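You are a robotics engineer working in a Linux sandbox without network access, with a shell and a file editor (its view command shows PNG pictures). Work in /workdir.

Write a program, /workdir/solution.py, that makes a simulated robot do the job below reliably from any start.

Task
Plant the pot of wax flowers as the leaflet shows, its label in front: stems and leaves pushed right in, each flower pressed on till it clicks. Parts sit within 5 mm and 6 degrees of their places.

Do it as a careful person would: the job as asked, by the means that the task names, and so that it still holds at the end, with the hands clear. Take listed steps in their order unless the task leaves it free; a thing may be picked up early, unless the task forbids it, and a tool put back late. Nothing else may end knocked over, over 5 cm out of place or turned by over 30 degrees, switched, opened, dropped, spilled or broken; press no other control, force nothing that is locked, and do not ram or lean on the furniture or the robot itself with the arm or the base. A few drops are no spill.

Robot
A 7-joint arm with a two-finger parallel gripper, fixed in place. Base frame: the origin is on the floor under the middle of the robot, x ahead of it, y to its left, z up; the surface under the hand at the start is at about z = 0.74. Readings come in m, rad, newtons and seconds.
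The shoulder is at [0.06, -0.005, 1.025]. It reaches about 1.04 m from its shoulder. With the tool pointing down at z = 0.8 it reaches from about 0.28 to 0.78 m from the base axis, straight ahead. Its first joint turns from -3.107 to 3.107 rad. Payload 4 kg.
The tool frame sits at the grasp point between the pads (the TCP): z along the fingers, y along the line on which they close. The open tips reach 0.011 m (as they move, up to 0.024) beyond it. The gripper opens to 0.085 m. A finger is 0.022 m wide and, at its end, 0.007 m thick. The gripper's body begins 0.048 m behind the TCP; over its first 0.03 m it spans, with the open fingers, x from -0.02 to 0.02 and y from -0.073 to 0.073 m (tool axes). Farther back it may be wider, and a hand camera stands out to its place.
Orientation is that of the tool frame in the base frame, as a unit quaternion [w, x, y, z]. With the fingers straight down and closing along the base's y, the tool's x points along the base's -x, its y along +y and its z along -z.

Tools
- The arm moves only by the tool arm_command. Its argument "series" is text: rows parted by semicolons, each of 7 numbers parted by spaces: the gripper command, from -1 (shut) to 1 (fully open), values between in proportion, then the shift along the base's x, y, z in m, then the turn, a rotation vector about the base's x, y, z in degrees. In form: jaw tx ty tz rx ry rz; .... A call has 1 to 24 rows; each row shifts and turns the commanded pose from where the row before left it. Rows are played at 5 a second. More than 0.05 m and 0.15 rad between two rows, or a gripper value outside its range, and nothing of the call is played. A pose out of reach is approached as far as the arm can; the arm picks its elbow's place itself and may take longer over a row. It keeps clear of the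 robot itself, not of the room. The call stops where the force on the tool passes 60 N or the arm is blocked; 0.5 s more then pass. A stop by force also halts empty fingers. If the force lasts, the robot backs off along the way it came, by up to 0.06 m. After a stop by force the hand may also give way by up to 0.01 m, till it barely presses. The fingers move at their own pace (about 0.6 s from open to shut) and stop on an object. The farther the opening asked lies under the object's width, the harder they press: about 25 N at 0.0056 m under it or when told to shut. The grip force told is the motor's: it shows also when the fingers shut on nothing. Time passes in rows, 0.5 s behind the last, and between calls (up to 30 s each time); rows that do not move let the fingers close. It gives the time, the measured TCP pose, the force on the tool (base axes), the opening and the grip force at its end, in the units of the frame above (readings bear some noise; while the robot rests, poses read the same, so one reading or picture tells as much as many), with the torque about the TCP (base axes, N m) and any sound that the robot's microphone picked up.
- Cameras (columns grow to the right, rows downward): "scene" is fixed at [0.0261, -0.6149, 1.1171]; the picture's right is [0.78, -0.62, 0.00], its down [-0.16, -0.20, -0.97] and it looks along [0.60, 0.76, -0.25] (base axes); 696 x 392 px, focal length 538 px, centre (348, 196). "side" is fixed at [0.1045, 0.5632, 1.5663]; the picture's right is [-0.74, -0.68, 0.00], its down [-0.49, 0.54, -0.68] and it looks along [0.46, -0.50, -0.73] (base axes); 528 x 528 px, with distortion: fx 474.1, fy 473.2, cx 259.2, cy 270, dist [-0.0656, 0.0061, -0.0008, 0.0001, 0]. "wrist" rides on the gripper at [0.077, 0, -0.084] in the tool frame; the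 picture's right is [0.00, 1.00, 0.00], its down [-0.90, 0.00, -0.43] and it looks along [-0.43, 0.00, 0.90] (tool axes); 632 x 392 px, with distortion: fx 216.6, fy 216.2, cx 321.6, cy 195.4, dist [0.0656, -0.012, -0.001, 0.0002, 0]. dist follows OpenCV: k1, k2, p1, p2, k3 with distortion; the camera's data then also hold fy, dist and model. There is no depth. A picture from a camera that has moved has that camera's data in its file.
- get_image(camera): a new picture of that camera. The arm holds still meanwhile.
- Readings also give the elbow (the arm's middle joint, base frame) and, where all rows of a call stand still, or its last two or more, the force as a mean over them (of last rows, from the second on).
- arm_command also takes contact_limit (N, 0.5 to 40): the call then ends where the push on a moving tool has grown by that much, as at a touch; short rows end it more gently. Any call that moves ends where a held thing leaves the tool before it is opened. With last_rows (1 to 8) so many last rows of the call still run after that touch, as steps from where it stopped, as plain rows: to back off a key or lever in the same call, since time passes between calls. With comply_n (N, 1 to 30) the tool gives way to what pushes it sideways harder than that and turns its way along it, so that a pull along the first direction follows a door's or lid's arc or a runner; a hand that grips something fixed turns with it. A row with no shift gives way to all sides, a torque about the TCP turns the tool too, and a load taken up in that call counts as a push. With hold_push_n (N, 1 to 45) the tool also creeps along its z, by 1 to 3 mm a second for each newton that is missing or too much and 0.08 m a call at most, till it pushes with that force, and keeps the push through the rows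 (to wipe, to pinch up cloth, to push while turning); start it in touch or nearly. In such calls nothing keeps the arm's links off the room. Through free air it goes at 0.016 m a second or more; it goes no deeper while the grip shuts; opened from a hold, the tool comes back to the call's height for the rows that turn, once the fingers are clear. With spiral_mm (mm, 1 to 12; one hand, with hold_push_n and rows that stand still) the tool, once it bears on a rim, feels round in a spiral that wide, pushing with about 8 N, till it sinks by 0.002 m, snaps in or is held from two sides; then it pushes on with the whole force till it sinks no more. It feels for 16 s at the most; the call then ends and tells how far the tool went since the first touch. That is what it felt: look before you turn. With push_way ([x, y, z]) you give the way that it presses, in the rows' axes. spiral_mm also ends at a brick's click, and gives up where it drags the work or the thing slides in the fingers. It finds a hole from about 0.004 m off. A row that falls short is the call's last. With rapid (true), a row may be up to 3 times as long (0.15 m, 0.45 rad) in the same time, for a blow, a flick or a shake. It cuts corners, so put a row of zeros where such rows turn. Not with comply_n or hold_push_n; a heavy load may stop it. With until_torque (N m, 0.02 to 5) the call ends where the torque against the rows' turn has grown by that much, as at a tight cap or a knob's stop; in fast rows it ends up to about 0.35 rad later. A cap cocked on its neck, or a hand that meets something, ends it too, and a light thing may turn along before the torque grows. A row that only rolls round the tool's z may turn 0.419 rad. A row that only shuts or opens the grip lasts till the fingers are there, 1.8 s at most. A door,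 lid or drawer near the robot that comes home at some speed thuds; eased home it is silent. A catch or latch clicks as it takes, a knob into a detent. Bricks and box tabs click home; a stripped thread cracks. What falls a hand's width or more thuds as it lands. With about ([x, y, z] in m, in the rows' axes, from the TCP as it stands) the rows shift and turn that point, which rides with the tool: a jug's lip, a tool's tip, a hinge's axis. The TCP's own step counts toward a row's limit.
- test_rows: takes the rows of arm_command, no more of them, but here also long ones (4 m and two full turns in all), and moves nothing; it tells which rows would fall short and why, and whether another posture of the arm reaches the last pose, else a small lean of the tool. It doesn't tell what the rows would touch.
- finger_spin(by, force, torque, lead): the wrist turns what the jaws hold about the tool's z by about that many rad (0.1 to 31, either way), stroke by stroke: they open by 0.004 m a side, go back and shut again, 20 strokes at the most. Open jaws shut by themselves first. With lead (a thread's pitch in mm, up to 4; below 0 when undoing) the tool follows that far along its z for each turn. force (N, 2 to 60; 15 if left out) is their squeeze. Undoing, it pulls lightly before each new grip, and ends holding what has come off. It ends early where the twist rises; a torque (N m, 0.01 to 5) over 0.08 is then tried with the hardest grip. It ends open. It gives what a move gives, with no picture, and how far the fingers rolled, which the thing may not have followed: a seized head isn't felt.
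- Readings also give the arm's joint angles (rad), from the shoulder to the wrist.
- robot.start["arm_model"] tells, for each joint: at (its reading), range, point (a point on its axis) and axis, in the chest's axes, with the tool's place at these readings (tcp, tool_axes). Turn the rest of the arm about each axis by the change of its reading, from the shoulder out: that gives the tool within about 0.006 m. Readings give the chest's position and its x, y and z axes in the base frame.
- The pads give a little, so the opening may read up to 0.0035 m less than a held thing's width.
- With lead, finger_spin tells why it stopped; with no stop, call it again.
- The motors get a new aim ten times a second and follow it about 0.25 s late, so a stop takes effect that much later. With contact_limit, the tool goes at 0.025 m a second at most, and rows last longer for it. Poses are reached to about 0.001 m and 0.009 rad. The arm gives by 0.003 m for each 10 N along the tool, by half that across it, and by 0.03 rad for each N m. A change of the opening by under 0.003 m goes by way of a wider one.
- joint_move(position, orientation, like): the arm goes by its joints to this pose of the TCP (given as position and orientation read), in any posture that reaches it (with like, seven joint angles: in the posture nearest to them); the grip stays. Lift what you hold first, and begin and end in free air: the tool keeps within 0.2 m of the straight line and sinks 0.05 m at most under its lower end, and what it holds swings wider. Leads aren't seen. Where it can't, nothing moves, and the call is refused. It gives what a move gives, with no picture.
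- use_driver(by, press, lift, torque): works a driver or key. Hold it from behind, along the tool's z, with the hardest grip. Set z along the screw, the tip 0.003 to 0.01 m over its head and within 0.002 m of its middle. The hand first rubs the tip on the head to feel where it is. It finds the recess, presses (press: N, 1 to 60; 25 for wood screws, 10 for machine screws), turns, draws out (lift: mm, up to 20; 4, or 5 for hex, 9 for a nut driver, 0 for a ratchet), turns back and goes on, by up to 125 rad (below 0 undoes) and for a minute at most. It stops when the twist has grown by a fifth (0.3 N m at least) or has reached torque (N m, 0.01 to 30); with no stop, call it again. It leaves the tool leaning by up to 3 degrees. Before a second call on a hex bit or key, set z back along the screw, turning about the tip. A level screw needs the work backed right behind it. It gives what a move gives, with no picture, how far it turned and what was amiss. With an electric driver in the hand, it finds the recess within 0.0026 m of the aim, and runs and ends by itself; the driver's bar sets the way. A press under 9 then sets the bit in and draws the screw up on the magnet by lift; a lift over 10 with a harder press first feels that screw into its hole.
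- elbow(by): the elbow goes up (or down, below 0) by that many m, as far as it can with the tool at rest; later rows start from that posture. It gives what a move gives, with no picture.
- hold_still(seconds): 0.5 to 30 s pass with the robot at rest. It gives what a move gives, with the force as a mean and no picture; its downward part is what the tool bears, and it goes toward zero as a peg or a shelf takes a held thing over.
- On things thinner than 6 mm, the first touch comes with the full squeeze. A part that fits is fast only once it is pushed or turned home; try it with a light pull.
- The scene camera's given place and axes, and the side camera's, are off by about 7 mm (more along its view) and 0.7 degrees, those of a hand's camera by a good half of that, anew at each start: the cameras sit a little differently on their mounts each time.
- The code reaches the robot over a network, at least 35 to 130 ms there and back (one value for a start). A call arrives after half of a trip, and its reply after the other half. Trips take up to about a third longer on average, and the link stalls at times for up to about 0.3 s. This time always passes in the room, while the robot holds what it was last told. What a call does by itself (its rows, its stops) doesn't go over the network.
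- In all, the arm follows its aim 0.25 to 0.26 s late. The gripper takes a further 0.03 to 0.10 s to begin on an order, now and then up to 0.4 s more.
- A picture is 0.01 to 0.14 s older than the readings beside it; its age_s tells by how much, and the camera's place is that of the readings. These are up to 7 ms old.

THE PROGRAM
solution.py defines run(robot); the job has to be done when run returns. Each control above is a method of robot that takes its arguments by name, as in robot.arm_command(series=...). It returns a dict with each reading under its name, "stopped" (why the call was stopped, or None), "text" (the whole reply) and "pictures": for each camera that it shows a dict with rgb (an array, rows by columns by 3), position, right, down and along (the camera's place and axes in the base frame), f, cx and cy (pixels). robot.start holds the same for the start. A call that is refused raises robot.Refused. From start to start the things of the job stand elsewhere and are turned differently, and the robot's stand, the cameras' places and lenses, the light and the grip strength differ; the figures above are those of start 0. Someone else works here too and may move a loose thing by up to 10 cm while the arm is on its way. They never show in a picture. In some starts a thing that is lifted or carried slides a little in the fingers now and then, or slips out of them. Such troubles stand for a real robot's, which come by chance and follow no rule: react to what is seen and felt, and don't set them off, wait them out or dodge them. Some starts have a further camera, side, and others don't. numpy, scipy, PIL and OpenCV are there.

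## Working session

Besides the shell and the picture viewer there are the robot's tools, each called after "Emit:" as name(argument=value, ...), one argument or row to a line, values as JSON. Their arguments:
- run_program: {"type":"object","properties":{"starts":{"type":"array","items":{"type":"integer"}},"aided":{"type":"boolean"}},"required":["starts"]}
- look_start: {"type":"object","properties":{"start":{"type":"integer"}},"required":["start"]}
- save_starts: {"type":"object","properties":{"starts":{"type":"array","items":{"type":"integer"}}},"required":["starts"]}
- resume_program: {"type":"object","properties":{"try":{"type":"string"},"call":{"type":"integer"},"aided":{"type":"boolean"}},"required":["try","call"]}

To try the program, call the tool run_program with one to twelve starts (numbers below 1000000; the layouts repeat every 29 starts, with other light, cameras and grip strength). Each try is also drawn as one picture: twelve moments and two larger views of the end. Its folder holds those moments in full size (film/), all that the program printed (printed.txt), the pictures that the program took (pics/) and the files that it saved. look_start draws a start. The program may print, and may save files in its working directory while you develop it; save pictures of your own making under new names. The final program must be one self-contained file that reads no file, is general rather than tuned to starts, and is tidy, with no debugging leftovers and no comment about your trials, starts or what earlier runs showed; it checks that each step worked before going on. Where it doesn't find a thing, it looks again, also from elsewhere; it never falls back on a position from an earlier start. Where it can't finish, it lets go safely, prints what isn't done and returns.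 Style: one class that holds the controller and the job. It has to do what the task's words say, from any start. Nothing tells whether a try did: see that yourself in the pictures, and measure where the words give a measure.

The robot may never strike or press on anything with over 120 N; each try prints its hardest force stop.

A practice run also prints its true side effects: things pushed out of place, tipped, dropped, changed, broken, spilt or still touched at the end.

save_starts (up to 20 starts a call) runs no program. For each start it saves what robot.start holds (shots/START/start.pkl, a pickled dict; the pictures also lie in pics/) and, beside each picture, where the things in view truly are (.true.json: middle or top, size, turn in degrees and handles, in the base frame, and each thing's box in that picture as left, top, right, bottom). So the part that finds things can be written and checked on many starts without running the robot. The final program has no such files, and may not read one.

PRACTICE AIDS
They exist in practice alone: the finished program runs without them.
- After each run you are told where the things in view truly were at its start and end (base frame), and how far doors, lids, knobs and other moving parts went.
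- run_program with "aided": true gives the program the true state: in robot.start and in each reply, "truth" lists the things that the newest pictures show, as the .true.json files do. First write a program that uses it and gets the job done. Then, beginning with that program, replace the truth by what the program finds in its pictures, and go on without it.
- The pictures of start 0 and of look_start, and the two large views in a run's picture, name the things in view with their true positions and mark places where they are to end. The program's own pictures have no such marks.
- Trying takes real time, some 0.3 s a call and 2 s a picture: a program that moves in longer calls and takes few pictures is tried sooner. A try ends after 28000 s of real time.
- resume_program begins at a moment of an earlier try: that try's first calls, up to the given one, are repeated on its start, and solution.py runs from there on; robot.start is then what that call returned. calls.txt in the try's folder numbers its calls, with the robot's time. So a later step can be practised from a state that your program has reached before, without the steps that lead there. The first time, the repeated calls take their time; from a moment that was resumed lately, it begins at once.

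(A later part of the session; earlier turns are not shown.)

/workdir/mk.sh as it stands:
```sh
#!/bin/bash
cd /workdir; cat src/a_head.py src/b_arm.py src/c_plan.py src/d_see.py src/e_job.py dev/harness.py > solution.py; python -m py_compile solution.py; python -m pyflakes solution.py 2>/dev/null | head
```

```bash
cd /workdir && cat src/a_head.py src/b_arm.py
```

```text
"""Plants the pot of wax flowers as its leaflet shows, guided by the wrist camera.

Lengths are in metres and angles in radians. A part is described by its foot
(the end that goes into a socket or onto a stem) and its axis (foot to top).
A hold is the same pair, given in the tool frame.
"""
from contextlib import suppress
from functools import cache
from itertools import islice, product
from types import SimpleNamespace

import cv2
import numpy as np
from scipy.ndimage import binary_fill_holes, map_coordinates
from scipy.spatial import cKDTree
from scipy.spatial.distance import cdist
from scipy.spatial.transform import Rotation

DEG = np.pi / 180
UP = np.array([0.0, 0.0, 1.0])
ACROSS = np.array([0.0, 1.0, 0.0])
SHIFTS, TURNS = np.eye(12)[:3], np.eye(12)[3:6]
MOUNT_ERRORS = np.eye(12)[6:] * np.repeat([[0.004], [0.007]], 3, axis=0)

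# The leaflet's steps; left and right are as seen when facing the label.
STEPS = [
    ("long stem", "centre"),
    ("medium stem", "back left"), ("medium stem", "back right"),
    ("short stem", "front left"), ("short stem", "front right"),
    ("blue head", "front right"), ("pink head", "front left"),
    ("white head", "back right"), ("orange head", "back left"),
    ("red head", "centre"),
    ("leaf", "left"), ("leaf", "right"),
]

# Bearing from the pot's right, distance from its middle, outward tilt.
SOCKETS = {
    "centre": (0.0, 0.0, 0.0),
    "right": (0.0, 0.042, 25 * DEG),
    "back right": (45 * DEG, 0.028, 14 * DEG),
    "back left": (135 * DEG, 0.028, 14 * DEG),
    "left": (180 * DEG, 0.042, 25 * DEG),
    "front left": (225 * DEG, 0.028, 14 * DEG),
    "front right": (315 * DEG, 0.028, 14 * DEG),
}
POT_HEIGHT, RIM_OUTER, RIM_INNER, RING = 0.0733, 0.060, 0.0537, 0.0064
SOIL_DEPTH, SOCKET_DEPTH, PEG, HOLDER_FLOOR = 0.0053, 0.0315, 0.006, 0.006
LEAFLET, HOLDER, BOX_HEIGHT = (0.42, 0.193, 0.265), (0.2, 0.105, 0.032), 0.09    # width, depth, height
WALL_BEHIND, WALL_LEFT = 0.21, 1.0                          # of the leaflet's front edge
ROD, COLLAR, PETALS, BASE, BASE_HEIGHT = 0.003, 0.0065, 0.0225, 0.012, 0.009
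# The petals of each head: distances from its foot, with their radius there.
PETAL_SHAPE = {"red head": ((0.009, 0.011), (0.026, 0.02), (0.035, 0.014)),
               "pink head": ((0.01, 0.0165), (0.017, 0.021), (0.02, 0.02), (0.028, 0.007)),
               "orange head": ((0.012, 0.017), (0.017, 0.0195), (0.022, 0.016), (0.03, 0.003)),
               "blue head": ((0.0095, 0.0145), (0.0205, 0.0215), (0.023, 0.005)),
               "white head": ((0.011, 0.013), (0.015, 0.023), (0.019, 0.018))}

# A stem's collar and peg, likewise, from its top.
COLLAR_SHAPE = ((-0.023, 0.0028), (-0.0156, 0.0063), (-0.0052, 0.0063))
PEG_SHAPE = ((-0.006, 0.002), (0.0, 0.002))

# Length of each part, and how far from its foot it is gripped.
LENGTH = {"long stem": 0.156, "medium stem": 0.121, "short stem": 0.086, "leaf": 0.118,
          "red head": 0.039, "pink head": 0.030, "orange head": 0.030,
          "blue head": 0.024, "white head": 0.020}
GRIP_AT = {"long stem": 0.143, "medium stem": 0.108, "short stem": 0.073, "leaf": 0.058,
           "red head": 0.024, "pink head": 0.019, "orange head": 0.019,
           "blue head": 0.018, "white head": 0.017}

# By family: width where it is gripped, and the jaws' opening to take it and to let it go.
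WIDTH = {"stem": 0.013, "head": 0.045, "leaf": 0.006}
TAKING = {"stem": 0.026, "head": 0.062, "leaf": 0.018}
LEAVING = {"stem": 0.022, "head": 0.054, "leaf": 0.014}
RESTING = {"stem": 0.005, "head": PETALS, "leaf": 0.005}    # height of its middle when it lies
LEAF_SHORT = 0.015                                          # a leaf is first set in only this far from home
BLADE_AT, BLADE_SIZE = 0.092, np.array([0.016, 0.005, 0.026])
# Where to aim, try by try, when a part does not go in. The camera leaves a rod's foot in doubt along x only.
ROD_NUDGES = 0.0025 * np.outer([0, 0, 1, -1, 2, -2], [1, 0, 0])
HEAD_NUDGES = 0.001 * np.array([[0, 0, 0], [0, 0, 0], [2, 0, 0], [-2, 0, 0], [1, 2, 0], [-1, -2, 0], [-1, 2, 0], [1, -2, 0]])
TRIES = 14                                                  # at one task, before it is given up

# Hue and strength of each colour, in the plane of log(red / green) and log(blue / green).
TINTS = {"red head": (9 * DEG, 1.4), "pink head": (27 * DEG, 0.55), "orange head": (-45 * DEG, 0.67),
         "blue head": (138 * DEG, 0.58), "clay": (-33 * DEG, 0.6), "wood": (-59 * DEG, 0.3)}

# Rows of views over the table: distance from the robot, pitch, bearings from the pot (in degrees).
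SURVEY = ((0.55, 104, (39, 13, -13, -39)), (0.66, 86, (-39, -13, 13, 39)), (0.36, 80, (42, 14, -14, -42)))
SPARE_VIEWS = ((300, 50), (60, 50), (340, 55), (20, 40), (280, 35), (80, 35))    # heading and pitch
FOLDED = (0.15, 0.0, 1.5)                                   # second to fourth joint: the wrist high and drawn in
CAMERA_AT = np.array([0.077, 0.0, -0.084])
CAMERA_PITCH = 25.5 * DEG
REACHES = (5, 2.5, 1.5, 1)                                  # pixels within which edges are sought, pass by pass
WIDE_REACHES = (10,) + REACHES
CELL, CELLS = 0.003, 440                                    # the grid on which the table is mapped


def unit(vector):
    return np.asarray(vector, float) / np.linalg.norm(vector)


def level(bearing):
    """The horizontal direction with this bearing."""
    return np.array([np.cos(bearing), np.sin(bearing), 0.0])


def turn(rotation_vector):
    return cv2.Rodrigues(np.asarray(rotation_vector, float))[0]


def wrap(angle):
    return (angle + np.pi) % (2 * np.pi) - np.pi


def frame(z, y):
    """Axes (as columns) with this z, and y as near as can be to the one given."""
    z = unit(z)
    y = unit(y - z * (y @ z))
    return np.column_stack([np.cross(y, z), y, z])


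def pivot(arm, way):
    """Shift and turn of a body that turns about way through the point at arm from its origin."""
    return np.r_[np.cross(arm, way), way]


def circle(centre, axis, radius, count):
    axes = frame(axis, np.array([0.31, 0.95, 0.02]))
    angles = np.arange(count) * 2 * np.pi / count
    return centre + radius * np.c_[np.cos(angles), np.sin(angles)] @ axes[:, :2].T


def ramp(values, low, high):
    """0 at low, 1 at high, and even in between."""
    return np.clip((values - low) / (high - low), 0, 1)


def blur(picture, sigma):
    return cv2.GaussianBlur(picture, (0, 0), sigma)


def disc(radius):
    """A round kernel on the grid."""
    reach = int(radius / CELL)
    return (np.hypot(*np.mgrid[-reach:reach + 1, -reach:reach + 1]) * CELL <= radius).astype(np.uint8)


def ring_mean(plan, inner, outer):
    """For each cell of a plan, the mean over a ring around it."""
    kernel = disc(outer).astype(np.float32)
    cv2.circle(kernel, (len(kernel) // 2,) * 2, int(inner / CELL), 0, -1)
    return cv2.filter2D(plan, -1, kernel / kernel.sum())


def summit(plan):
    return np.unravel_index(plan.argmax(), plan.shape)


def largest_patch(mask):
    _, patches, sizes, _ = cv2.connectedComponentsWithStats(mask)
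    return patches == 1 + sizes[1:, cv2.CC_STAT_AREA].argmax()


def sample(picture, pixels):
    """A picture's values at these pixels; 0 outside it."""
    return map_coordinates(picture, [pixels[..., 1], pixels[..., 0]], order=1, output=np.float32)


def family(kind):
    return kind.split()[-1]


def loose_part(kind, foot, axis, steady=False):
    """A steady part is known to stand or lie squarely; any other keeps the close views that fix its pose."""
    return SimpleNamespace(kind=kind, foot=foot, axis=axis, steady=steady, views=[])


def stem_step(name):
    """The step that plants the stem in this socket."""
    return next(step for step in STEPS if step[1] == name)


class Setback(Exception):
    """A step did not go as planned."""


class NoWay(Setback):
    """The arm cannot get to a place."""


class Florist:
    """The controller and the job."""

    def __init__(self, robot):
        self.robot = robot
        self.state = robot.start
        model = robot.start["arm_model"]
        joints = np.vstack([np.array(model["point"])[[1, 3, 5]], model["tcp"]])
        self.links = np.linalg.norm(np.diff(joints, axis=0), axis=1)
        self.shoulder = np.r_[model["point"][0][:2], joints[0, 2]] + robot.start["chest position"]
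        self.limits = np.array(model["range"]).T
        self.opening = robot.start["width"]
        self.mount = np.zeros(6)        # wrist camera's error: shift and turn
        self.mount_doubt = 1.0
        self.white = np.full(3, 150.0)  # colour of the table
        self.corner = None              # of the grid
        self.table = 0.74
        self.pot = None                 # middle of the rim
        self.home = None                # where the pot belongs
        self.pot_yaw = 0.0              # bearing of the pot's right-hand side
        self.backdrop = self.holder = np.empty((0, 4))    # leaflet and boxes, stem holder: as spheres
        self.walls = []                 # each as its normal and its offset along that
        self.snags = []                 # postures in which the arm was stopped
        self.field = None               # the cells of the grid where parts can be
        self.bare = np.empty((0, 3))    # points of open table
        self.loose = []
        self.planted = []
        self.pushed = set()             # the sockets whose leaves have been pushed home
        self.held = None
        self.way_out = UP               # along which the hand can leave the work
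        self.clicks = self.surveys = 0
        self.pot_lost = self.stale = True    # whether the pot, and whether anything, has to be looked for

    # ------------------------------------------------------------------ the arm

    @property
    def tcp(self):
        return np.array(self.state["position"], float)

    @property
    def axes(self):
        return Rotation.from_quat(np.roll(self.state["orientation"], -1)).as_matrix()

    @property
    def joints(self):
        return np.array(self.state["joint angles"], float)

    def outward(self, point):
        """Bearing of a point from the arm's first joint."""
        return np.arctan2(point[1] - self.shoulder[1], point[0] - self.shoulder[0])

    def forward(self, joints):
        """Tool pose at these joint angles."""
        axes, place = np.eye(3), self.shoulder
        for roll, pitch, link in zip(joints[:6:2] * [1, -1, -1], joints[1::2], self.links):
            axes = axes @ turn(UP * roll) @ turn(ACROSS * pitch)
            place = place + axes[:, 2] * link
        return place, axes @ turn(UP * (np.pi - joints[6]))

    def inverse(self, place, axes, wrist):
        """Joint angles with the elbow up and the wrist bent to that side (+1, -1), or None."""
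        upper, fore, hand = self.links
        reach = place - axes[:, 2] * hand - self.shoulder
        bend = (reach @ reach - upper ** 2 - fore ** 2) / (2 * upper * fore)
        if abs(bend) > 0.97 or np.hypot(*reach[:2]) < 0.235:
            return None
        base, elbow = np.arctan2(reach[1], reach[0]), np.arccos(bend)
        shoulder = (np.arctan2(np.hypot(*reach[:2]), reach[2])
                    - np.arctan2(fore * np.sin(elbow), upper + fore * bend))
        rest = (turn(UP * base) @ turn(ACROSS * (shoulder + elbow))).T @ axes * [-1, -1, 1]
        joints = np.array([base, shoulder, 0.0, elbow,
                           -np.arctan2(wrist * rest[1, 2], wrist * rest[0, 2]),
                           wrist * np.arccos(np.clip(rest[2, 2], -1, 1)),
                           -np.arctan2(wrist * rest[2, 1], -wrist * rest[2, 0])])
        return joints if self.play(joints) > 0.05 else None

    def play(self, joints):
        """How far the nearest joint is from its limit."""
        return min((joints - self.limits[0]).min(), (self.limits[1] - joints).min())

    def take(self, reply):
        """Keeps a reply's readings and counts the clicks heard."""
        self.state = reply
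        self.clicks += any(line.startswith("heard") and ("snap" in line or "click" in line)
                           for line in reply["text"].splitlines())

    def command(self, rows, **options):
        """Plays rows of (shift, turn) at the present opening."""
        jaw = np.clip(self.opening / 0.0425 - 1, -1, 1)
        series = ";".join(" ".join(f"{v:.5f}" for v in (jaw, *row[:3], *row[3:] / DEG))
                          for row in np.asarray(rows, float))
        self.take(self.robot.arm_command(series=series, **options))

    def grip(self, opening):
        self.opening = opening
        self.command(np.zeros((1, 6)))

    def slide(self, place, axes=None, step=0.02, **options):
        """Moves the tool in a straight line; tells whether it went all the way."""
        twist = np.zeros(3) if axes is None else Rotation.from_matrix(axes @ self.axes.T).as_rotvec()
        shift = place - self.tcp
        count = int(max(np.linalg.norm(shift) / step, np.linalg.norm(twist) / 0.1)) + 1
        for done in range(0, count, 24):
            self.command([np.r_[shift, twist] / count] * min(24, count - done), **options)
            if self.state["stopped"]:
                return False
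        return True

    def settle(self, place, axes, within=0.002):
        """Slides to a pose in free air and corrects what error is left at the working end."""
        end = np.zeros(3) if self.held is None else self.held.foot
        for _ in range(3):
            self.slide(place, axes)
            error = np.linalg.norm(self.tcp - place + (self.axes - axes) @ end)
            if error < within:
                return
        if error > 0.004:
            raise Setback("the arm did not get to its place")

    def pose_arm(self, joints):
        """One move by the joints; tells whether the arm got there."""
        place, axes = self.forward(joints)
        self.take(self.robot.joint_move(position=place.tolist(), like=joints.tolist(),
                                        orientation=np.roll(Rotation.from_matrix(axes).as_quat(), 1).tolist()))
        return np.linalg.norm(self.tcp - place) < 0.02

    def swing(self, goal):
        """Moves by the joints, in legs short enough to stay near the checked path; backs off if it meets something."""
        legs = list(np.linspace(self.joints, goal, int(np.abs(goal - self.joints)[:6].max() / 0.8) + 2)[1:])
        while legs:
            before = self.joints
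            try:
                arrived = self.pose_arm(legs[0])
            except self.robot.Refused:
                if np.abs(legs[0] - before).max() < 0.05:
                    raise NoWay("a move was refused") from None
                legs.insert(0, (before + legs[0]) / 2)
                continue
            if self.held is not None:
                self.check_grip()
            if not arrived:
                if "held thing" not in (self.state["stopped"] or ""):
                    self.snags.append(self.joints)
                    self.pose_arm(before)
                raise NoWay("the arm was stopped on its way")
            legs.pop(0)

    def lifted(self, joints, height):
        """The posture with the tool that much higher, drawn in where it would be out of reach."""
        place, axes = self.forward(joints)
        for pull in (0.0, 0.03, 0.06, 0.1, 0.15, -0.05, -0.1) if height > 0 else ():
            higher = self.inverse(place + UP * height - level(self.outward(place)) * pull,
                                  axes, np.sign(joints[5]))
            if higher is not None and np.abs(higher - joints).max() < 1.5:
                return higher
        return joints

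    def travel(self, goal):
        """Goes to a posture, rising or folding the arm on the way as far as it takes to keep clear of everything."""
        things, ends, self.way_out = self.obstacles(), (self.joints, goal), UP

        def room(first, last):
            path = np.linspace(first, last, min(int(np.abs(last - first).max() / 0.04) + 2, 40))
            if any(np.abs(path[1:] - snag).max(1).min() < min(0.2, np.abs(first - snag).max()) for snag in self.snags):
                return -1.0
            return min(self.clearance(*self.forward(joints), self.opening, things, self.held) for joints in path)

        @cache
        def way_out(end, choice):
            """Postures that lead up from an end, and by how much they stay clearer than need be."""
            way = [ends[end], self.lifted(ends[end], (0.0, 0.06, 0.12, 0.2, 0.06, 0.2)[choice])]
            way += [np.r_[way[1][0], FOLDED, way[1][4:]]] * (choice > 3)
            return way, min(map(room, way, way[1:])) - 0.7 * min(room(way[0], way[0]), 0.03)

        best, route = -np.inf, None
        for first, last in sorted(product(range(6), repeat=2), key=sum):
            (up, leaving), (down, arriving) = way_out(0, first), way_out(1, last)
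            if min(leaving, arriving) > best:
                margin = min(leaving, arriving, room(up[-1], down[-1]) - 0.04)
                if margin > best:
                    best, route = margin, up[1:] + down[::-1]
            if best >= 0:
                break
        if best < -0.032:
            raise NoWay("no free way was found")
        for joints, previous in zip(route, [ends[0], *route]):
            if np.abs(joints - previous).max() > 0.005:
                self.swing(joints)
```

```bash
cd /workdir && ./mk.sh && cat src/c_plan.py
```

```text
    # ------------------------------------------------------- shapes and clearance

    @staticmethod
    def finger_reach(opening):
        """How far the fingertips stand beyond the TCP."""
        return np.sqrt(0.0594 ** 2 - (opening / 2 - 0.005) ** 2) - 0.0354

    def hand_boxes(self, opening):
        """The hand as boxes in the tool frame: their low and their high corners."""
        tip, side = self.finger_reach(opening), opening / 2
        finger = [(0.011, side, side + 0.008, tip - 0.006, tip),
                  (0.011, side, side + 0.013, tip - 0.037, tip - 0.006),
                  (0.0135, side, side + 0.022, tip - 0.046, tip - 0.037),
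                  (0.02, side - 0.002, side + 0.031, tip - 0.06, tip - 0.042),
                  (0.02, side - 0.01, max(0.047, side + 0.031), -0.05, tip - 0.058),
                  (0.02, 0.0, 0.063 + 0.24 * side, -0.095, -0.05)]
        boxes = [(-x, x, *sorted((sign * inner, sign * outer)), low, high)
                 for x, inner, outer, low, high in finger for sign in (1, -1)]
        boxes += [(-0.055, 0.038, -0.038, 0.038, -0.14, -0.08), (0.03, 0.098, -0.022, 0.022, -0.118, -0.083),
                  (0.0, 0.08, -0.045, 0.045, -0.168, -0.138), (-0.046, 0.046, -0.046, 0.046, -0.36, -0.14)]
        return np.array(boxes)[:, ::2], np.array(boxes)[:, 1::2]

    def socket(self, name):
        """Mouth and axis of a socket."""
        bearing, distance, tilt = SOCKETS[name]
        out = level(self.pot_yaw + bearing)
        return self.pot + out * distance, out * np.sin(tilt) + UP * np.cos(tilt)

    def seat(self, kind, name):
        """Foot and axis of a part once it is home."""
        mouth, axis = self.socket(name)
        foot = mouth - axis * SOCKET_DEPTH
        if family(kind) == "head":
            foot = foot + axis * (LENGTH[stem_step(name)[0]] - PEG)
        return foot, axis

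    @staticmethod
    def spheres(kind, foot, axis):
        """A part as spheres: rows of x, y, z and radius."""
        length = LENGTH[kind]
        if family(kind) == "head":
            rings = [np.c_[circle(foot + axis * height, axis, radius, 12), np.full(12, 0.006)]
                     for height, radius in ((0.006, 0.006), (0.6 * length, 0.017), (length - 0.006, 0.015))]
            return np.vstack(rings)
        along = np.arange(0.003, length, 0.006)
        if kind == "leaf":
            radii = np.maximum(ROD, 0.016 * np.sqrt(np.clip(1 - ((along - BLADE_AT) / 0.025) ** 2, 0, 1)))
        else:
            radii = np.where(abs(along - GRIP_AT[kind]) < 0.008, COLLAR, ROD)
        return np.c_[foot + np.outer(along, axis), radii]

    def parts(self, *ignored):
        """The loose and the planted parts as spheres, but for the given loose parts or steps."""
        things = [self.spheres(part.kind, part.foot, part.axis) for part in self.loose
                  if not any(part is other for other in ignored)]
        planted = [self.spheres(step[0], *self.seat(*step)) for step in self.planted if step not in ignored]
        things += [part[part[:, 2] > self.pot[2]] for part in planted]
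        return np.vstack(things + [np.empty((0, 4))])

    def obstacles(self, *ignored):
        """Everything on the table as spheres, but for the given loose parts or steps."""
        things = [self.backdrop, self.holder, self.parts(*ignored)]
        if self.pot is not None:
            for depth, radius in ((0.004, 0.056), (0.018, 0.056), (0.035, 0.05), (0.055, 0.046),
                                  (0.004, 0.04), (0.004, 0.025), (0.004, 0.01)):
                things.append(np.c_[circle(self.pot - UP * depth, UP, radius, 40), np.full(40, 0.004)])
        return np.vstack(things)

    def clearance(self, place, axes, opening, things, held=None, tips=True):
        """Least distance of the hand, and of what it holds, from the things, the table and the walls.

        Without tips, the fingertips may touch the table.
        """
        low, high = self.hand_boxes(opening)
        load = np.empty((0, 4)) if held is None else self.spheres(held.kind, held.foot, held.axis)[::2]
        room = 0.06
        for normal, offset in [(UP, self.table), *self.walls]:
            way = normal @ axes
            extents = np.r_[np.minimum(low * way, high * way).sum(1)[0 if tips else 4:], load[:, :3] @ way - load[:, 3]]
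            room = min(room, place @ normal + extents.min() - offset)
        points = (things[:, :3] - place) @ axes
        near = (np.abs(points - [0.02, 0, -0.1]) < [0.2, 0.14, 0.32]).all(1)
        points, radii = points[near], things[near, 3]
        gaps = np.maximum(np.maximum(low[:, None] - points, points - high[:, None]), 0)
        room = (np.sqrt((gaps ** 2).sum(2).min(0)) - radii).min(initial=room)
        return (cdist(points, load[:, :3]) - load[:, 3] - radii[:, None]).min(initial=room)

    @staticmethod
    def sight(eye, target, things):
        """Least distance of the things from a line of sight."""
        way = target - eye
        share = np.clip((things[:, :3] - eye) @ way / (way @ way), 0, 1 - 0.012 / np.linalg.norm(way))
        return (np.linalg.norm(eye + np.outer(share, way) - things[:, :3], axis=1) - things[:, 3]).min()

    # ------------------------------------------------------------------ planning

    @staticmethod
    def tool_pose(hold, foot, axis, across):
        """Tool pose that gives a held part this foot and axis, the fingers closing along across."""
        axes = frame(axis, across) @ frame(hold.axis, ACROSS).T
        return foot - axes @ hold.foot, axes

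    def holding(self, part, lean, across, at):
        """The hold at that distance from the foot, as deep in the fingers as the table allows.

        The part's foot leans toward the camera by lean.
        """
        axis = -np.array([np.sin(lean), 0.0, np.cos(lean)])
        hold = SimpleNamespace(kind=part.kind, foot=UP * 0.011 - axis * at, axis=axis, at=at)
        place, axes = self.tool_pose(hold, part.foot, part.axis, across)
        tips = place[2] + axes[2, 2] * self.finger_reach(WIDTH[family(part.kind)]) - 0.011 * abs(axes[2, 0])
        hold.foot += axes[2] * min(0.0, tips - self.table)
        return hold

    def approaches(self, hold, foot, axis, sides, way, stations, things, target, shade=None):
        """Rates the straight approaches to a pose, one for each closing direction in sides.

        Stations are pairs of distance back along way and opening; from the last
        one the camera has to see the target.
        """
        things = things[np.linalg.norm(things[:, :3] - foot, axis=1) < 0.45]
        found = []
        for across in sides:
            place, axes = self.tool_pose(hold, foot, axis, across)
            if axes[2, 2] > 0.1:
                continue
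            for wrist in (1, -1):
                postures = [self.inverse(place + way * back, axes, wrist) for back, _ in stations]
                if any(joints is None for joints in postures) or np.ptp(postures, axis=0).max() > 1.2:
                    continue
                room = min(self.clearance(place + way * back, axes, opening, things, tips=False)
                           for back, opening in stations)
                if room < 0.001:
                    break
                view = self.sight(place + way * stations[-1][0] + axes @ CAMERA_AT, target, things)
                cost = (4 * max(0, 1 - room / 0.02) ** 2 + 3 * np.clip(1 - view / 0.012, 0, 1)
                        + max(4 * max(0, 0.3 - self.play(q)) + 4 * max(0, 0.4 - abs(q[5]))
                              + 3 * max(0, 0.6 - q[3]) for q in postures))
                found.append(SimpleNamespace(cost=cost, room=room, joints=postures[-1], across=across,
                                             hold=hold, back=stations[-1][0], opening=stations[0][1]))
        return found

    @staticmethod
    def sides(axis, lean):
        """The closing directions to try on a part that stands or lies with this axis."""
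        if abs(axis[2]) > 0.9:
            return circle(np.zeros(3), axis, 1.0, 36)
        return [unit(np.cross(UP, axis)) * (1 if lean >= 0 else -1)]

    def reaches(self, hold, foot, axis, things, opening=None):
        """Ways to come down on a loose part in this pose, or to set it down so."""
        stations = [(back, opening or TAKING[family(hold.kind)]) for back in (0.003, 0.025, 0.05, 0.075)]
        return self.approaches(hold, foot, axis, self.sides(axis, -hold.axis[0]), UP, stations, things,
                               foot + axis * hold.at)

    @staticmethod
    def skewed(part, at, skew):
        """A lying part as it is once fingers that close askew on it have turned it."""
        axis = turn(UP * skew) @ part.axis
        return loose_part(part.kind, part.foot + (part.axis - axis) * at, axis)

    def picks(self, part, things, lean, at, skew=0.0):
        """Ways to take a loose part at that distance from its foot."""
        part = self.skewed(part, at, skew)
        hold = self.holding(part, lean, self.sides(part.axis, lean)[0], at)
        opening = TAKING[family(part.kind)] + 0.022 * abs(skew) + 0.028 * (part.kind == "leaf" and at > 0.07)
        ways = self.reaches(hold, part.foot, part.axis, things, opening)
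        for way in ways:
            way.skew = skew
        return ways

    def fittings(self, hold, name):
        """Ways to bring a held part to its seat."""
        foot, axis = self.seat(hold.kind, name)
        if family(hold.kind) == "head":
            backs, things, target = (0.0, 0.015, 0.03, 0.055), self.obstacles(stem_step(name)), foot
        else:
            backs = (LEAF_SHORT if hold.kind == "leaf" else 0.0, 0.03, 0.045, 0.075)
            things, target = self.obstacles(), self.socket(name)[0] + axis * 0.003
        return self.approaches(hold, foot, axis, circle(np.zeros(3), axis, 1.0, 36), axis,
                               [(back, LEAVING[family(hold.kind)]) for back in backs], things, target)

    def effort(self, goal, start=None):
        """Cost of going to a posture from another, or from the present one."""
        start = self.joints if start is None else start
        return 0.25 * np.abs(goal - start).max() + 0.5 * (goal[5] * start[5] < 0)

    def easiest(self, ways):
        if not ways:
            raise Setback("there is no room for the hand")
        return min(ways, key=lambda way: way.cost + self.effort(way.joints))

    def pairs(self, picks, sequels):
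        """Each pick with the cost of it and of its best sequel."""
        return [(pick.cost + self.effort(pick.joints)
                 + min(way.cost + self.effort(way.joints, pick.joints) for way in sequels), pick)
                for pick in picks if sequels]

    def plan(self, part, name):
        """The best way to pick a part such that it can be fitted in the same hold, or None."""
        if not part.steady:
            return None
        leans, rated = (0, 10, 20, 30, 40) if part.axis[2] > 0.9 else (40, 45, 50), []
        for lean in leans:
            picks = self.picks(part, self.obstacles(part), lean * DEG, GRIP_AT[part.kind])
            if picks:
                rated += [(cost + 0.03 * (lean - leans[0]), pick)
                          for cost, pick in self.pairs(picks, self.fittings(picks[0].hold, name))]
        return min(rated, key=lambda pair: pair[0])[1] if rated else None

    def resting_places(self, part, name, near):
        """Poses on open table that bring a part closer to being fitted, the handiest first."""
        things = self.obstacles(part)
        spots = self.bare[cKDTree(things[:, :2]).query(self.bare[:, :2])[0] > 0.04 + LENGTH[part.kind] / 3]
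        spots = spots[np.linalg.norm(spots[:, :2] - self.pot[:2], axis=1) > 0.17]
        awkward = np.abs(np.linalg.norm(spots[:, :2] - self.shoulder[:2], axis=1) - 0.55)
        spots = spots[np.argsort(np.linalg.norm(spots - near, axis=1) + 2 * awkward)]
        for spot, swing in product(spots[:150:6], (0, 45, -45, 90, -90)):
            axis, height = -level(self.outward(spot) + swing * DEG), RESTING[family(part.kind)]
            if family(part.kind) == "head" and part.axis[2] > -0.5:
                axis, height = UP, LENGTH[part.kind] / 2
            rest = loose_part(part.kind, spot + UP * height - axis * LENGTH[part.kind] / 2, axis,
                              steady=family(part.kind) != "head" or axis[2] > 0.9)
            if not rest.steady or self.plan(rest, name):
                yield rest

    def plan_detour(self, part, name):
        """A pick for a part that cannot be fitted from where it lies, and where to set it down; or None."""
        things, usual, picks = self.obstacles(part), GRIP_AT[part.kind], []
        rod = family(part.kind) != "head"
        places = [usual * share for share in (1, 0.7, 0.45, 0.2)] + [BLADE_AT] * (part.kind == "leaf")
        for at, skew in product(places, np.arange(-2, 3) * 20 * DEG) if rod else [(usual, 0.0)]:
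            turned = self.skewed(part, at, skew)
            load = self.spheres(part.kind, turned.foot, turned.axis)
            if skew and (cKDTree(things[:, :3]).query(load[:, :3])[0] - load[:, 3]).min() < 0.008:
                continue
            for lean in range(-150, 151, 15):
                for way in self.picks(part, things, lean * DEG, at, skew):
                    way.cost += rod * 0.005 * abs(abs(lean) - 90) + 15 * abs(at - usual) + 1.5 * abs(skew)
                    picks.append(way)
        picks = sorted(picks, key=lambda way: way.cost)[:40]
        for rest in self.resting_places(part, name, part.foot) if picks else ():
            rated = [pair for pick in picks
                     for pair in self.pairs([pick], self.reaches(pick.hold, rest.foot, rest.axis, things))]
            if rated:
                return min(rated, key=lambda pair: pair[0])[1], rest
        return None

    def camera_pose(self, target, distance, heading, pitch):
        """Tool pose in which the camera looks at a target, along a heading and down by pitch."""
        along = level(heading) * np.cos(pitch) - UP * np.sin(pitch)
        axes = frame(along, level(heading + np.pi / 2)) @ turn(ACROSS * CAMERA_PITCH)
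        return target - along * distance - axes @ CAMERA_AT, axes

    def viewpoint(self, target, distance, heading, pitch):
        """Goes where the camera has about this view; tells whether such a place was free."""
        things = self.obstacles()
        for farther, steeper in ((0, 0), (0.03, 0), (0, 12), (0.06, 0), (0.04, 12), (0.1, 10), (0, -12), (0.05, -20)):
            place, axes = self.camera_pose(target, distance + farther, heading, pitch + steeper * DEG)
            postures = [q for q in (self.inverse(place, axes, 1), self.inverse(place, axes, -1)) if q is not None]
            if postures and self.clearance(place, axes, self.opening, things, self.held) > 0.03:
                with suppress(NoWay):
                    self.travel(min(postures, key=self.effort))
                    return True
        return False
```

```bash
cd /workdir && cat src/e_job.py
```

```text
    # ------------------------------------------------------------------ handling

    def rise(self, height, way=None):
        """Backs out along a straight line, also when a first try is cut short."""
        goal = self.tcp + (self.way_out if way is None else way) * height
        if not self.slide(goal, step=0.015):
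            self.slide(goal, step=0.015)

    def check_grip(self):
        if self.state["width"] < 0.4 * WIDTH[family(self.held.kind)]:
            kind, self.held, self.stale = self.held.kind, None, True
            raise Setback(f"the {kind} is not in the hand")

    def pick(self, part, way):
        """Takes a loose part, looking at it again all the way down."""
        self.grip(way.opening)
        self.travel(way.joints)
        for back in (0.035, 0.008):
            self.track(part)
            taken = self.skewed(part, way.hold.at, way.skew)
            place, axes = self.tool_pose(way.hold, taken.foot, taken.axis, way.across)
            self.settle(place + UP * back, axes, within=0.002 if back > 0.01 else 0.0012)
        for force in (2.5, 4):
            self.slide(place - UP * 0.003 * (part.axis[2] < 0.9), axes, step=0.003, contact_limit=force)
            if self.tcp[2] - place[2] < 0.005:
                break
        else:
            part.steady, part.views = False, []
            raise Setback(f"the fingers met something above the {part.kind}")
        self.track(part, strict=False)
        taken = self.skewed(part, way.hold.at, way.skew)
        hold = SimpleNamespace(kind=part.kind, at=way.hold.at, axis=unit(taken.axis @ self.axes * [1, 0, 1]),
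                               foot=(taken.foot - self.tcp) @ self.axes * [1, 0, 1])
        self.grip(0.0)
        self.loose, self.held = [other for other in self.loose if other is not part], hold
        self.check_grip()
        hold.view, hold.first_axis = self.look(), hold.axis
        if part.kind == "leaf":
            self.fit_rod(hold.view, sliding=True, swinging=False)
        self.rise(0.075, part.axis if self.sunk(part) else UP)
        self.check_grip()

    def press(self, place, axes, way, force, beyond=0.004):
        """Pushes along -way toward a pose till it meets that force; tells how far short it is."""
        self.slide(place - way * beyond, axes, step=0.004, contact_limit=force)
        self.check_grip()
        return (self.tcp - place) @ way

    def set_down(self, rest):
        """Lays the held part on the table."""
        hold = self.held
        way = self.easiest(self.reaches(hold, rest.foot, rest.axis, self.obstacles()))
        self.travel(way.joints)
        self.check_grip()
        place, axes = self.tool_pose(hold, rest.foot, rest.axis, way.across)
        self.slide(place + UP * 0.02, axes, step=0.01, contact_limit=3)
        for force in (2, 4, 6):
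            if self.press(place, axes, UP, force, beyond=0.012) < 0.003:
                break
        self.held = None
        self.grip(max(TAKING[family(hold.kind)], self.state["width"] + 0.012))
        self.loose.append(loose_part(hold.kind, rest.foot, rest.axis))
        self.rise(0.075)

    def put_away(self):
        """Lays down a part that could not be fitted; a stem or leaf as flat as the hold allows."""
        self.check_grip()
        kind, things = self.held.kind, self.obstacles()
        name = next(step[1] for step in STEPS if step[0] == kind and step not in self.planted)
        rests = list(islice(self.resting_places(loose_part(kind, self.tcp, UP), name, self.tcp), 15))
        for tilt, rest in product((0, 15, 30, 45), rests):
            rest = loose_part(kind, rest.foot, unit(rest.axis + UP * np.tan(tilt * DEG)))
            if self.reaches(self.held, rest.foot, rest.axis, things):
                self.stale |= tilt > 0
                return self.set_down(rest)
        raise Setback(f"there is no place to lay the {kind} down")

    def move_aside(self, part, way, rest):
        self.pick(part, way)
        self.set_down(rest)

    def observe(self):
        """Measures the pot and the hold again; gives the view."""
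        view = self.look()
        self.check_grip()
        self.track_pot(view)
        self.track_hold(view)
        return view

    def hover(self, name):
        """Brings the held part over its seat, first high enough to see whether the pot is still there."""
        self.travel(self.lifted(self.easiest(self.fittings(self.held, name)).joints, 0.06))
        self.observe()
        way = self.easiest(self.fittings(self.held, name))
        self.travel(way.joints)
        self.way_out = self.socket(name)[1]
        return way

    def insert(self, name):
        """Sets the held stem or leaf into its socket and lets go."""
        kind = self.held.kind
        way = self.hover(name)
        short = LEAF_SHORT if kind == "leaf" else 0.0
        for miss in ROD_NUDGES:
            for gap in (0.015, 0.005):
                self.observe()
                foot, axis = self.seat(kind, name)
                place, axes = self.tool_pose(self.held, foot, axis, way.across)
                place += frame(axis, way.across) @ miss
                self.settle(place + axis * (SOCKET_DEPTH + gap), axes, within=0.002 if gap > 0.005 else 0.0009)
            if any(self.press(place + axis * short, axes, axis, force, 0.0 if short else 0.004) < (0.004 if short else 0.008)
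                   for force in (3, 5)):
                break
            self.slide(place + axis * (SOCKET_DEPTH + 0.02), axes, step=0.01)
        else:
            raise Setback(f"the {kind} did not find its socket")
        if short:
            self.track_pot(self.look())
        elif self.press(place, axes, axis, 8, beyond=0.01) < -0.008:
            raise Setback(f"the {kind} did not meet the bottom of its socket")
        self.held = None
        self.grip(LEAVING[family(kind)])
        if short:
            self.rise(0.04, -self.axes[:, 2])
        self.rise(way.back - short)

    def snap_on(self, place, axes, axis):
        """Presses the held head down; tells whether it clicked. One that sticks on its peg is let go to right itself."""
        clicks = self.clicks
        for force in (4, 6, 8, 14):
            if abs(self.press(place, axes, axis, force, beyond=0.008)) > 0.003 or self.clicks > clicks:
                break
            if force in (6, 8):
                self.grip(LEAVING["head"])
                self.grip(0.0)
        return self.clicks > clicks

    def crown(self, name, views):
        """Presses the held head onto its stem, which these views show, till it clicks; then lets go."""
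        kind = self.held.kind
        way = self.hover(name)
        for miss in HEAD_NUDGES:
            views.append(self.observe())
            foot, axis = self.seat(kind, name)
            place, axes = self.tool_pose(self.held, self.stem_top(views, name) - axis * PEG, axis, way.across)
            place += frame(axis, way.across) @ miss
            self.settle(place + axis * (PEG + 0.005), axes, within=0.0009)
            if self.snap_on(place, axes, axis):
                break
            views = []
            self.slide(place + axis * way.back, axes, step=0.01)
        else:
            raise Setback(f"the {kind} did not click")
        place, axes = self.tool_pose(self.held, foot, axis, way.across)
        self.slide(place + axis * ((self.tcp - place) @ axis), axes)
        self.held = None
        self.grip(LEAVING["head"])
        self.rise(way.back)

    def square(self, name):
        """Tells whether a leaf is home and faces the front. If not, pinches its blade, turns it and pushes it in."""
        normal, proud = self.measure_blade(name)
        foot, axis = self.seat("leaf", name)
        front = level(self.pot_yaw - np.pi / 2)
        normal = normal * np.sign(normal @ front)
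        error = np.arctan2(np.cross(normal, front) @ axis, normal @ front)
        self.debug("blade error", name, error / DEG, proud)
        if name in self.pushed and abs(error) < 4 * DEG and proud < 0.003:
            return True
        things, ways = self.obstacles(("leaf", name)), []
        for lean, share, side in product((0, 10, 20, -10), (0, 0.25, 0.5), (1, -1)):
            along = -np.array([np.sin(lean * DEG), 0.0, np.cos(lean * DEG)])
            hold = SimpleNamespace(kind="leaf", foot=UP * 0.018 - along * 0.104, axis=along)
            opening = 0.02 + 0.022 * abs(np.sin(share * error))
            first, last = (self.approaches(hold, foot, axis, [side * across], axis,
                                           [(back, width) for back in (0.0, 0.02, 0.04, 0.075)], things, foot + axis * 0.1)
                           for across, width in ((turn(axis * share * error) @ normal, opening), (front, 0.018)))
            for way, end in product(first, last):
                if np.abs(way.joints - end.joints).max() < 2:
                    way.cost += end.cost + 0.02 * abs(lean) + 3 * abs(share * error)
                    way.opening, way.end = opening, end.across
                    ways.append(way)
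        way = self.easiest(ways)
        self.grip(way.opening)
        self.travel(way.joints)
        self.way_out = axis
        self.track_pot(self.look())
        foot, axis = self.seat("leaf", name)
        place, axes = self.tool_pose(way.hold, foot, axis, way.across)
        self.settle(place + axis * 0.04, axes)
        self.slide(place, axes, step=0.005, contact_limit=4)
        self.grip(0.0)
        place, axes = self.tool_pose(way.hold, foot, axis, way.end)
        self.slide(place + axis * ((self.tcp - place) @ axis), axes)
        self.slide(place - axis * 0.018, axes, step=0.003, contact_limit=4)
        self.grip(0.018)
        self.rise(0.06)
        self.pushed.add(name)
        return False

    def beside_pot(self):
        """The obstacles other than the pot."""
        things = self.obstacles()
        return things[(np.linalg.norm(things[:, :2] - self.pot[:2], axis=1) > RIM_OUTER) | (things[:, 2] < self.table + 0.012)]

    def move_pot(self, amount, shift):
        """Turns and shifts the empty pot on the table with the fingertips pressed on its soil."""
        self.grip(0.078)
        over, things, ways = UP * (self.finger_reach(self.opening) - SOIL_DEPTH), self.beside_pot(), []
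        for side, wrist in product((1, -1), repeat=2):
            axes = frame(-UP, level(self.pot_yaw + side * np.pi / 2))
            joints = self.inverse(self.pot + over + UP * 0.05, axes, wrist)
            room = min(self.clearance(self.pot + over + shift * share, turn(UP * amount * share) @ axes,
                                      self.opening, things) for share in np.linspace(0, 1, 8))
            if joints is not None and abs(joints[6] + amount) < 2.9 and room > 0:
                ways.append(SimpleNamespace(cost=4 * max(0, 1 - room / 0.02), joints=joints, axes=axes))
        way = self.easiest(ways)
        self.travel(way.joints)
        self.track_pot(self.look())
        self.settle(self.pot + over + UP * 0.008, way.axes)
        self.track_pot(self.look())
        if self.slide(self.pot + over - UP * 0.008, way.axes, step=0.003, contact_limit=3):
            raise Setback("the fingers did not meet the soil")
        count = int(max(abs(amount) / 0.17, np.linalg.norm(shift) / 0.005)) + 1
        self.command([np.zeros(6)] * 4 + [np.r_[shift, UP * amount] / count] * count, hold_push_n=22)
        self.grip(0.085)
        self.rise(0.07)
        self.pot, self.pot_yaw = self.pot + shift, self.pot_yaw + amount
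        self.measure_pot()

    # ------------------------------------------------------------------- the job

    def shift_from(self, point):
        """The shift that takes the pot farthest from a point while it keeps clear of other things."""
        things = self.beside_pot()
        radii = things[:, 3] + np.where(things[:, 2] < self.table + 0.012, 0.046, RIM_OUTER)

        def room(shift):
            return np.linalg.norm(things[:, :2] - (self.pot + shift)[:2], axis=1) - radii

        shifts = [shift for shift in circle(np.zeros(3), UP, 0.04, 24)
                  if (room(shift) > np.minimum(room(0.0), 0.01)).all()]
        return max(shifts, key=lambda shift: np.linalg.norm(self.pot + shift - point), default=None)

    def make_room(self):
        """Moves a leaf away from the pot while that is still empty and can itself give way; tells whether none is near."""
        for leaf in self.loose:
            middle = leaf.foot + leaf.axis * GRIP_AT["leaf"]
            if leaf.kind == "leaf" and np.linalg.norm((middle - self.pot)[:2]) < 0.13:
                self.make_sure_of(leaf)
                detour, shift = self.plan_detour(leaf, "left"), self.shift_from(middle)
                if (detour is None or detour[0].cost > 3) and shift is not None and np.linalg.norm(self.pot - self.home) < 0.02:
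                    self.move_pot(0.0, shift)
                elif detour is not None:
                    self.move_aside(leaf, *detour)
                else:
                    continue
                return False
        return True

    def face_label(self):
        """Tells whether the pot is where it stood with its label toward the robot; if not, turns it so."""
        error, shift = wrap(np.arctan2(self.pot[1], self.pot[0]) - np.pi / 2 - self.pot_yaw), self.home - self.pot
        astray = np.linalg.norm(shift) > 0.02
        if abs(error) < 6 * DEG and not astray:
            return True
        self.move_pot(np.clip(1.06 * error, -110 * DEG, 110 * DEG), shift * [1, 1, 0] * astray)
        return False

    def make_sure_of(self, part):
        if not part.steady and not part.views:
            self.inspect(part)

    def choose(self, kind, name):
        """The nearest loose part of this kind that can be fitted from where it lies; if none can, the nearest."""
        parts = sorted((part for part in self.loose if part.kind == kind),
                       key=lambda part: np.linalg.norm(part.foot - self.socket(name)[0]))
        if not parts:
            self.stale = True
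            raise Setback(f"the {kind} was not seen")
        for part in parts:
            self.make_sure_of(part)
            way = self.plan(part, name)
            if way is not None:
                return part, way
        return parts[0], None

    def fit(self, kind, name):
        """Fits a part, or lays it where it can be taken better."""
        head = family(kind) == "head"
        part, way = self.choose(kind, name)
        if way is None:
            detour = self.plan_detour(part, name)
            if detour is None:
                self.lose(part, "is out of the hand's reach")
            return self.move_aside(part, *detour)
        views = self.verify(stem_step(name)) if head else []
        self.pick(part, self.plan(part, name) if head else way)
        if abs(self.state["width"] / WIDTH[family(kind)] - 1) > 0.3:
            raise Setback(f"the {kind} is not held as planned")
        self.track_hold(self.look())
        try:
            self.crown(name, views) if head else self.insert(name)
        except Setback:
            # A stem or leaf that has left the fingers may have dropped into its socket.
            if head or self.held is not None:
                raise
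            self.rise(0.075)
        self.planted.append((kind, name))
        if kind != "leaf":
            self.verify((kind, name), [self.look()])

    def carry_out(self, kind, name):
        """Works on a step; tells whether it is done."""
        if stem_step(name) not in self.planted:
            self.pushed.discard(name)
            self.fit(*stem_step(name))
        elif (kind, name) not in self.planted:
            self.fit(kind, name)
        return (kind, name) in self.planted and (kind != "leaf" or self.square(name))

    def audit(self):
        """Looks once more whether every flower is in its place."""
        views = self.views_of(self.pot + UP * 0.08, 0.22, ((250, 60), (180, 65), (110, 60), (40, 60)), count=4)
        for step in STEPS:
            if family(step[0]) == "head" and step in self.planted:
                self.verify(step, views)
        return True

    def recover(self):
        """Finds what was lost and empties the hand."""
        if self.pot_lost and self.pot is not None:
            self.place_pot(self.seek_pot())
            self.measure_pot()
        if self.held is not None:
            self.put_away()

    def persist(self, task, *details):
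        """Repeats a task till it tells that it is done, putting right what went wrong; tells whether it was."""
        for _ in range(TRIES):
            try:
                self.recover()
                if self.stale:
                    self.survey()
                if task(*details):
                    return True
            except (Setback, self.robot.Refused) as trouble:
                print(f"Setback: {trouble}.")
                self.debug("setback", trouble)
                if self.tcp[2] < self.table + 0.3:
                    self.rise(0.06)
        return False

    def plant(self):
        """Does the job as far as it can; gives what is left undone."""
        if not (self.persist(self.make_room) or self.pot is not None) or not self.persist(self.face_label):
            return ["the pot is not turned with its label in front", "nothing is planted"]
        for _ in range(2):
            for index, step in enumerate(STEPS):
                if not self.persist(self.carry_out, *step):
                    return [f"{kind} ({name})" for kind, name in STEPS[index:]]
            self.persist(self.audit)
            if len(self.planted) == len(STEPS):
                return []
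        return [f"{kind} ({name})" for kind, name in STEPS if (kind, name) not in self.planted]

    def work(self):
        undone = self.plant()
        for _ in range(3):
            try:
                if self.held is not None:
                    self.put_away()
                self.travel(self.lifted(self.joints, max(0.0, self.table + 0.35 - self.tcp[2])))
                break
            except (Setback, self.robot.Refused) as trouble:
                print(f"Setback: {trouble}.")
        print(f"Not done: {'; '.join(undone)}." if undone else "The pot is planted.")
```

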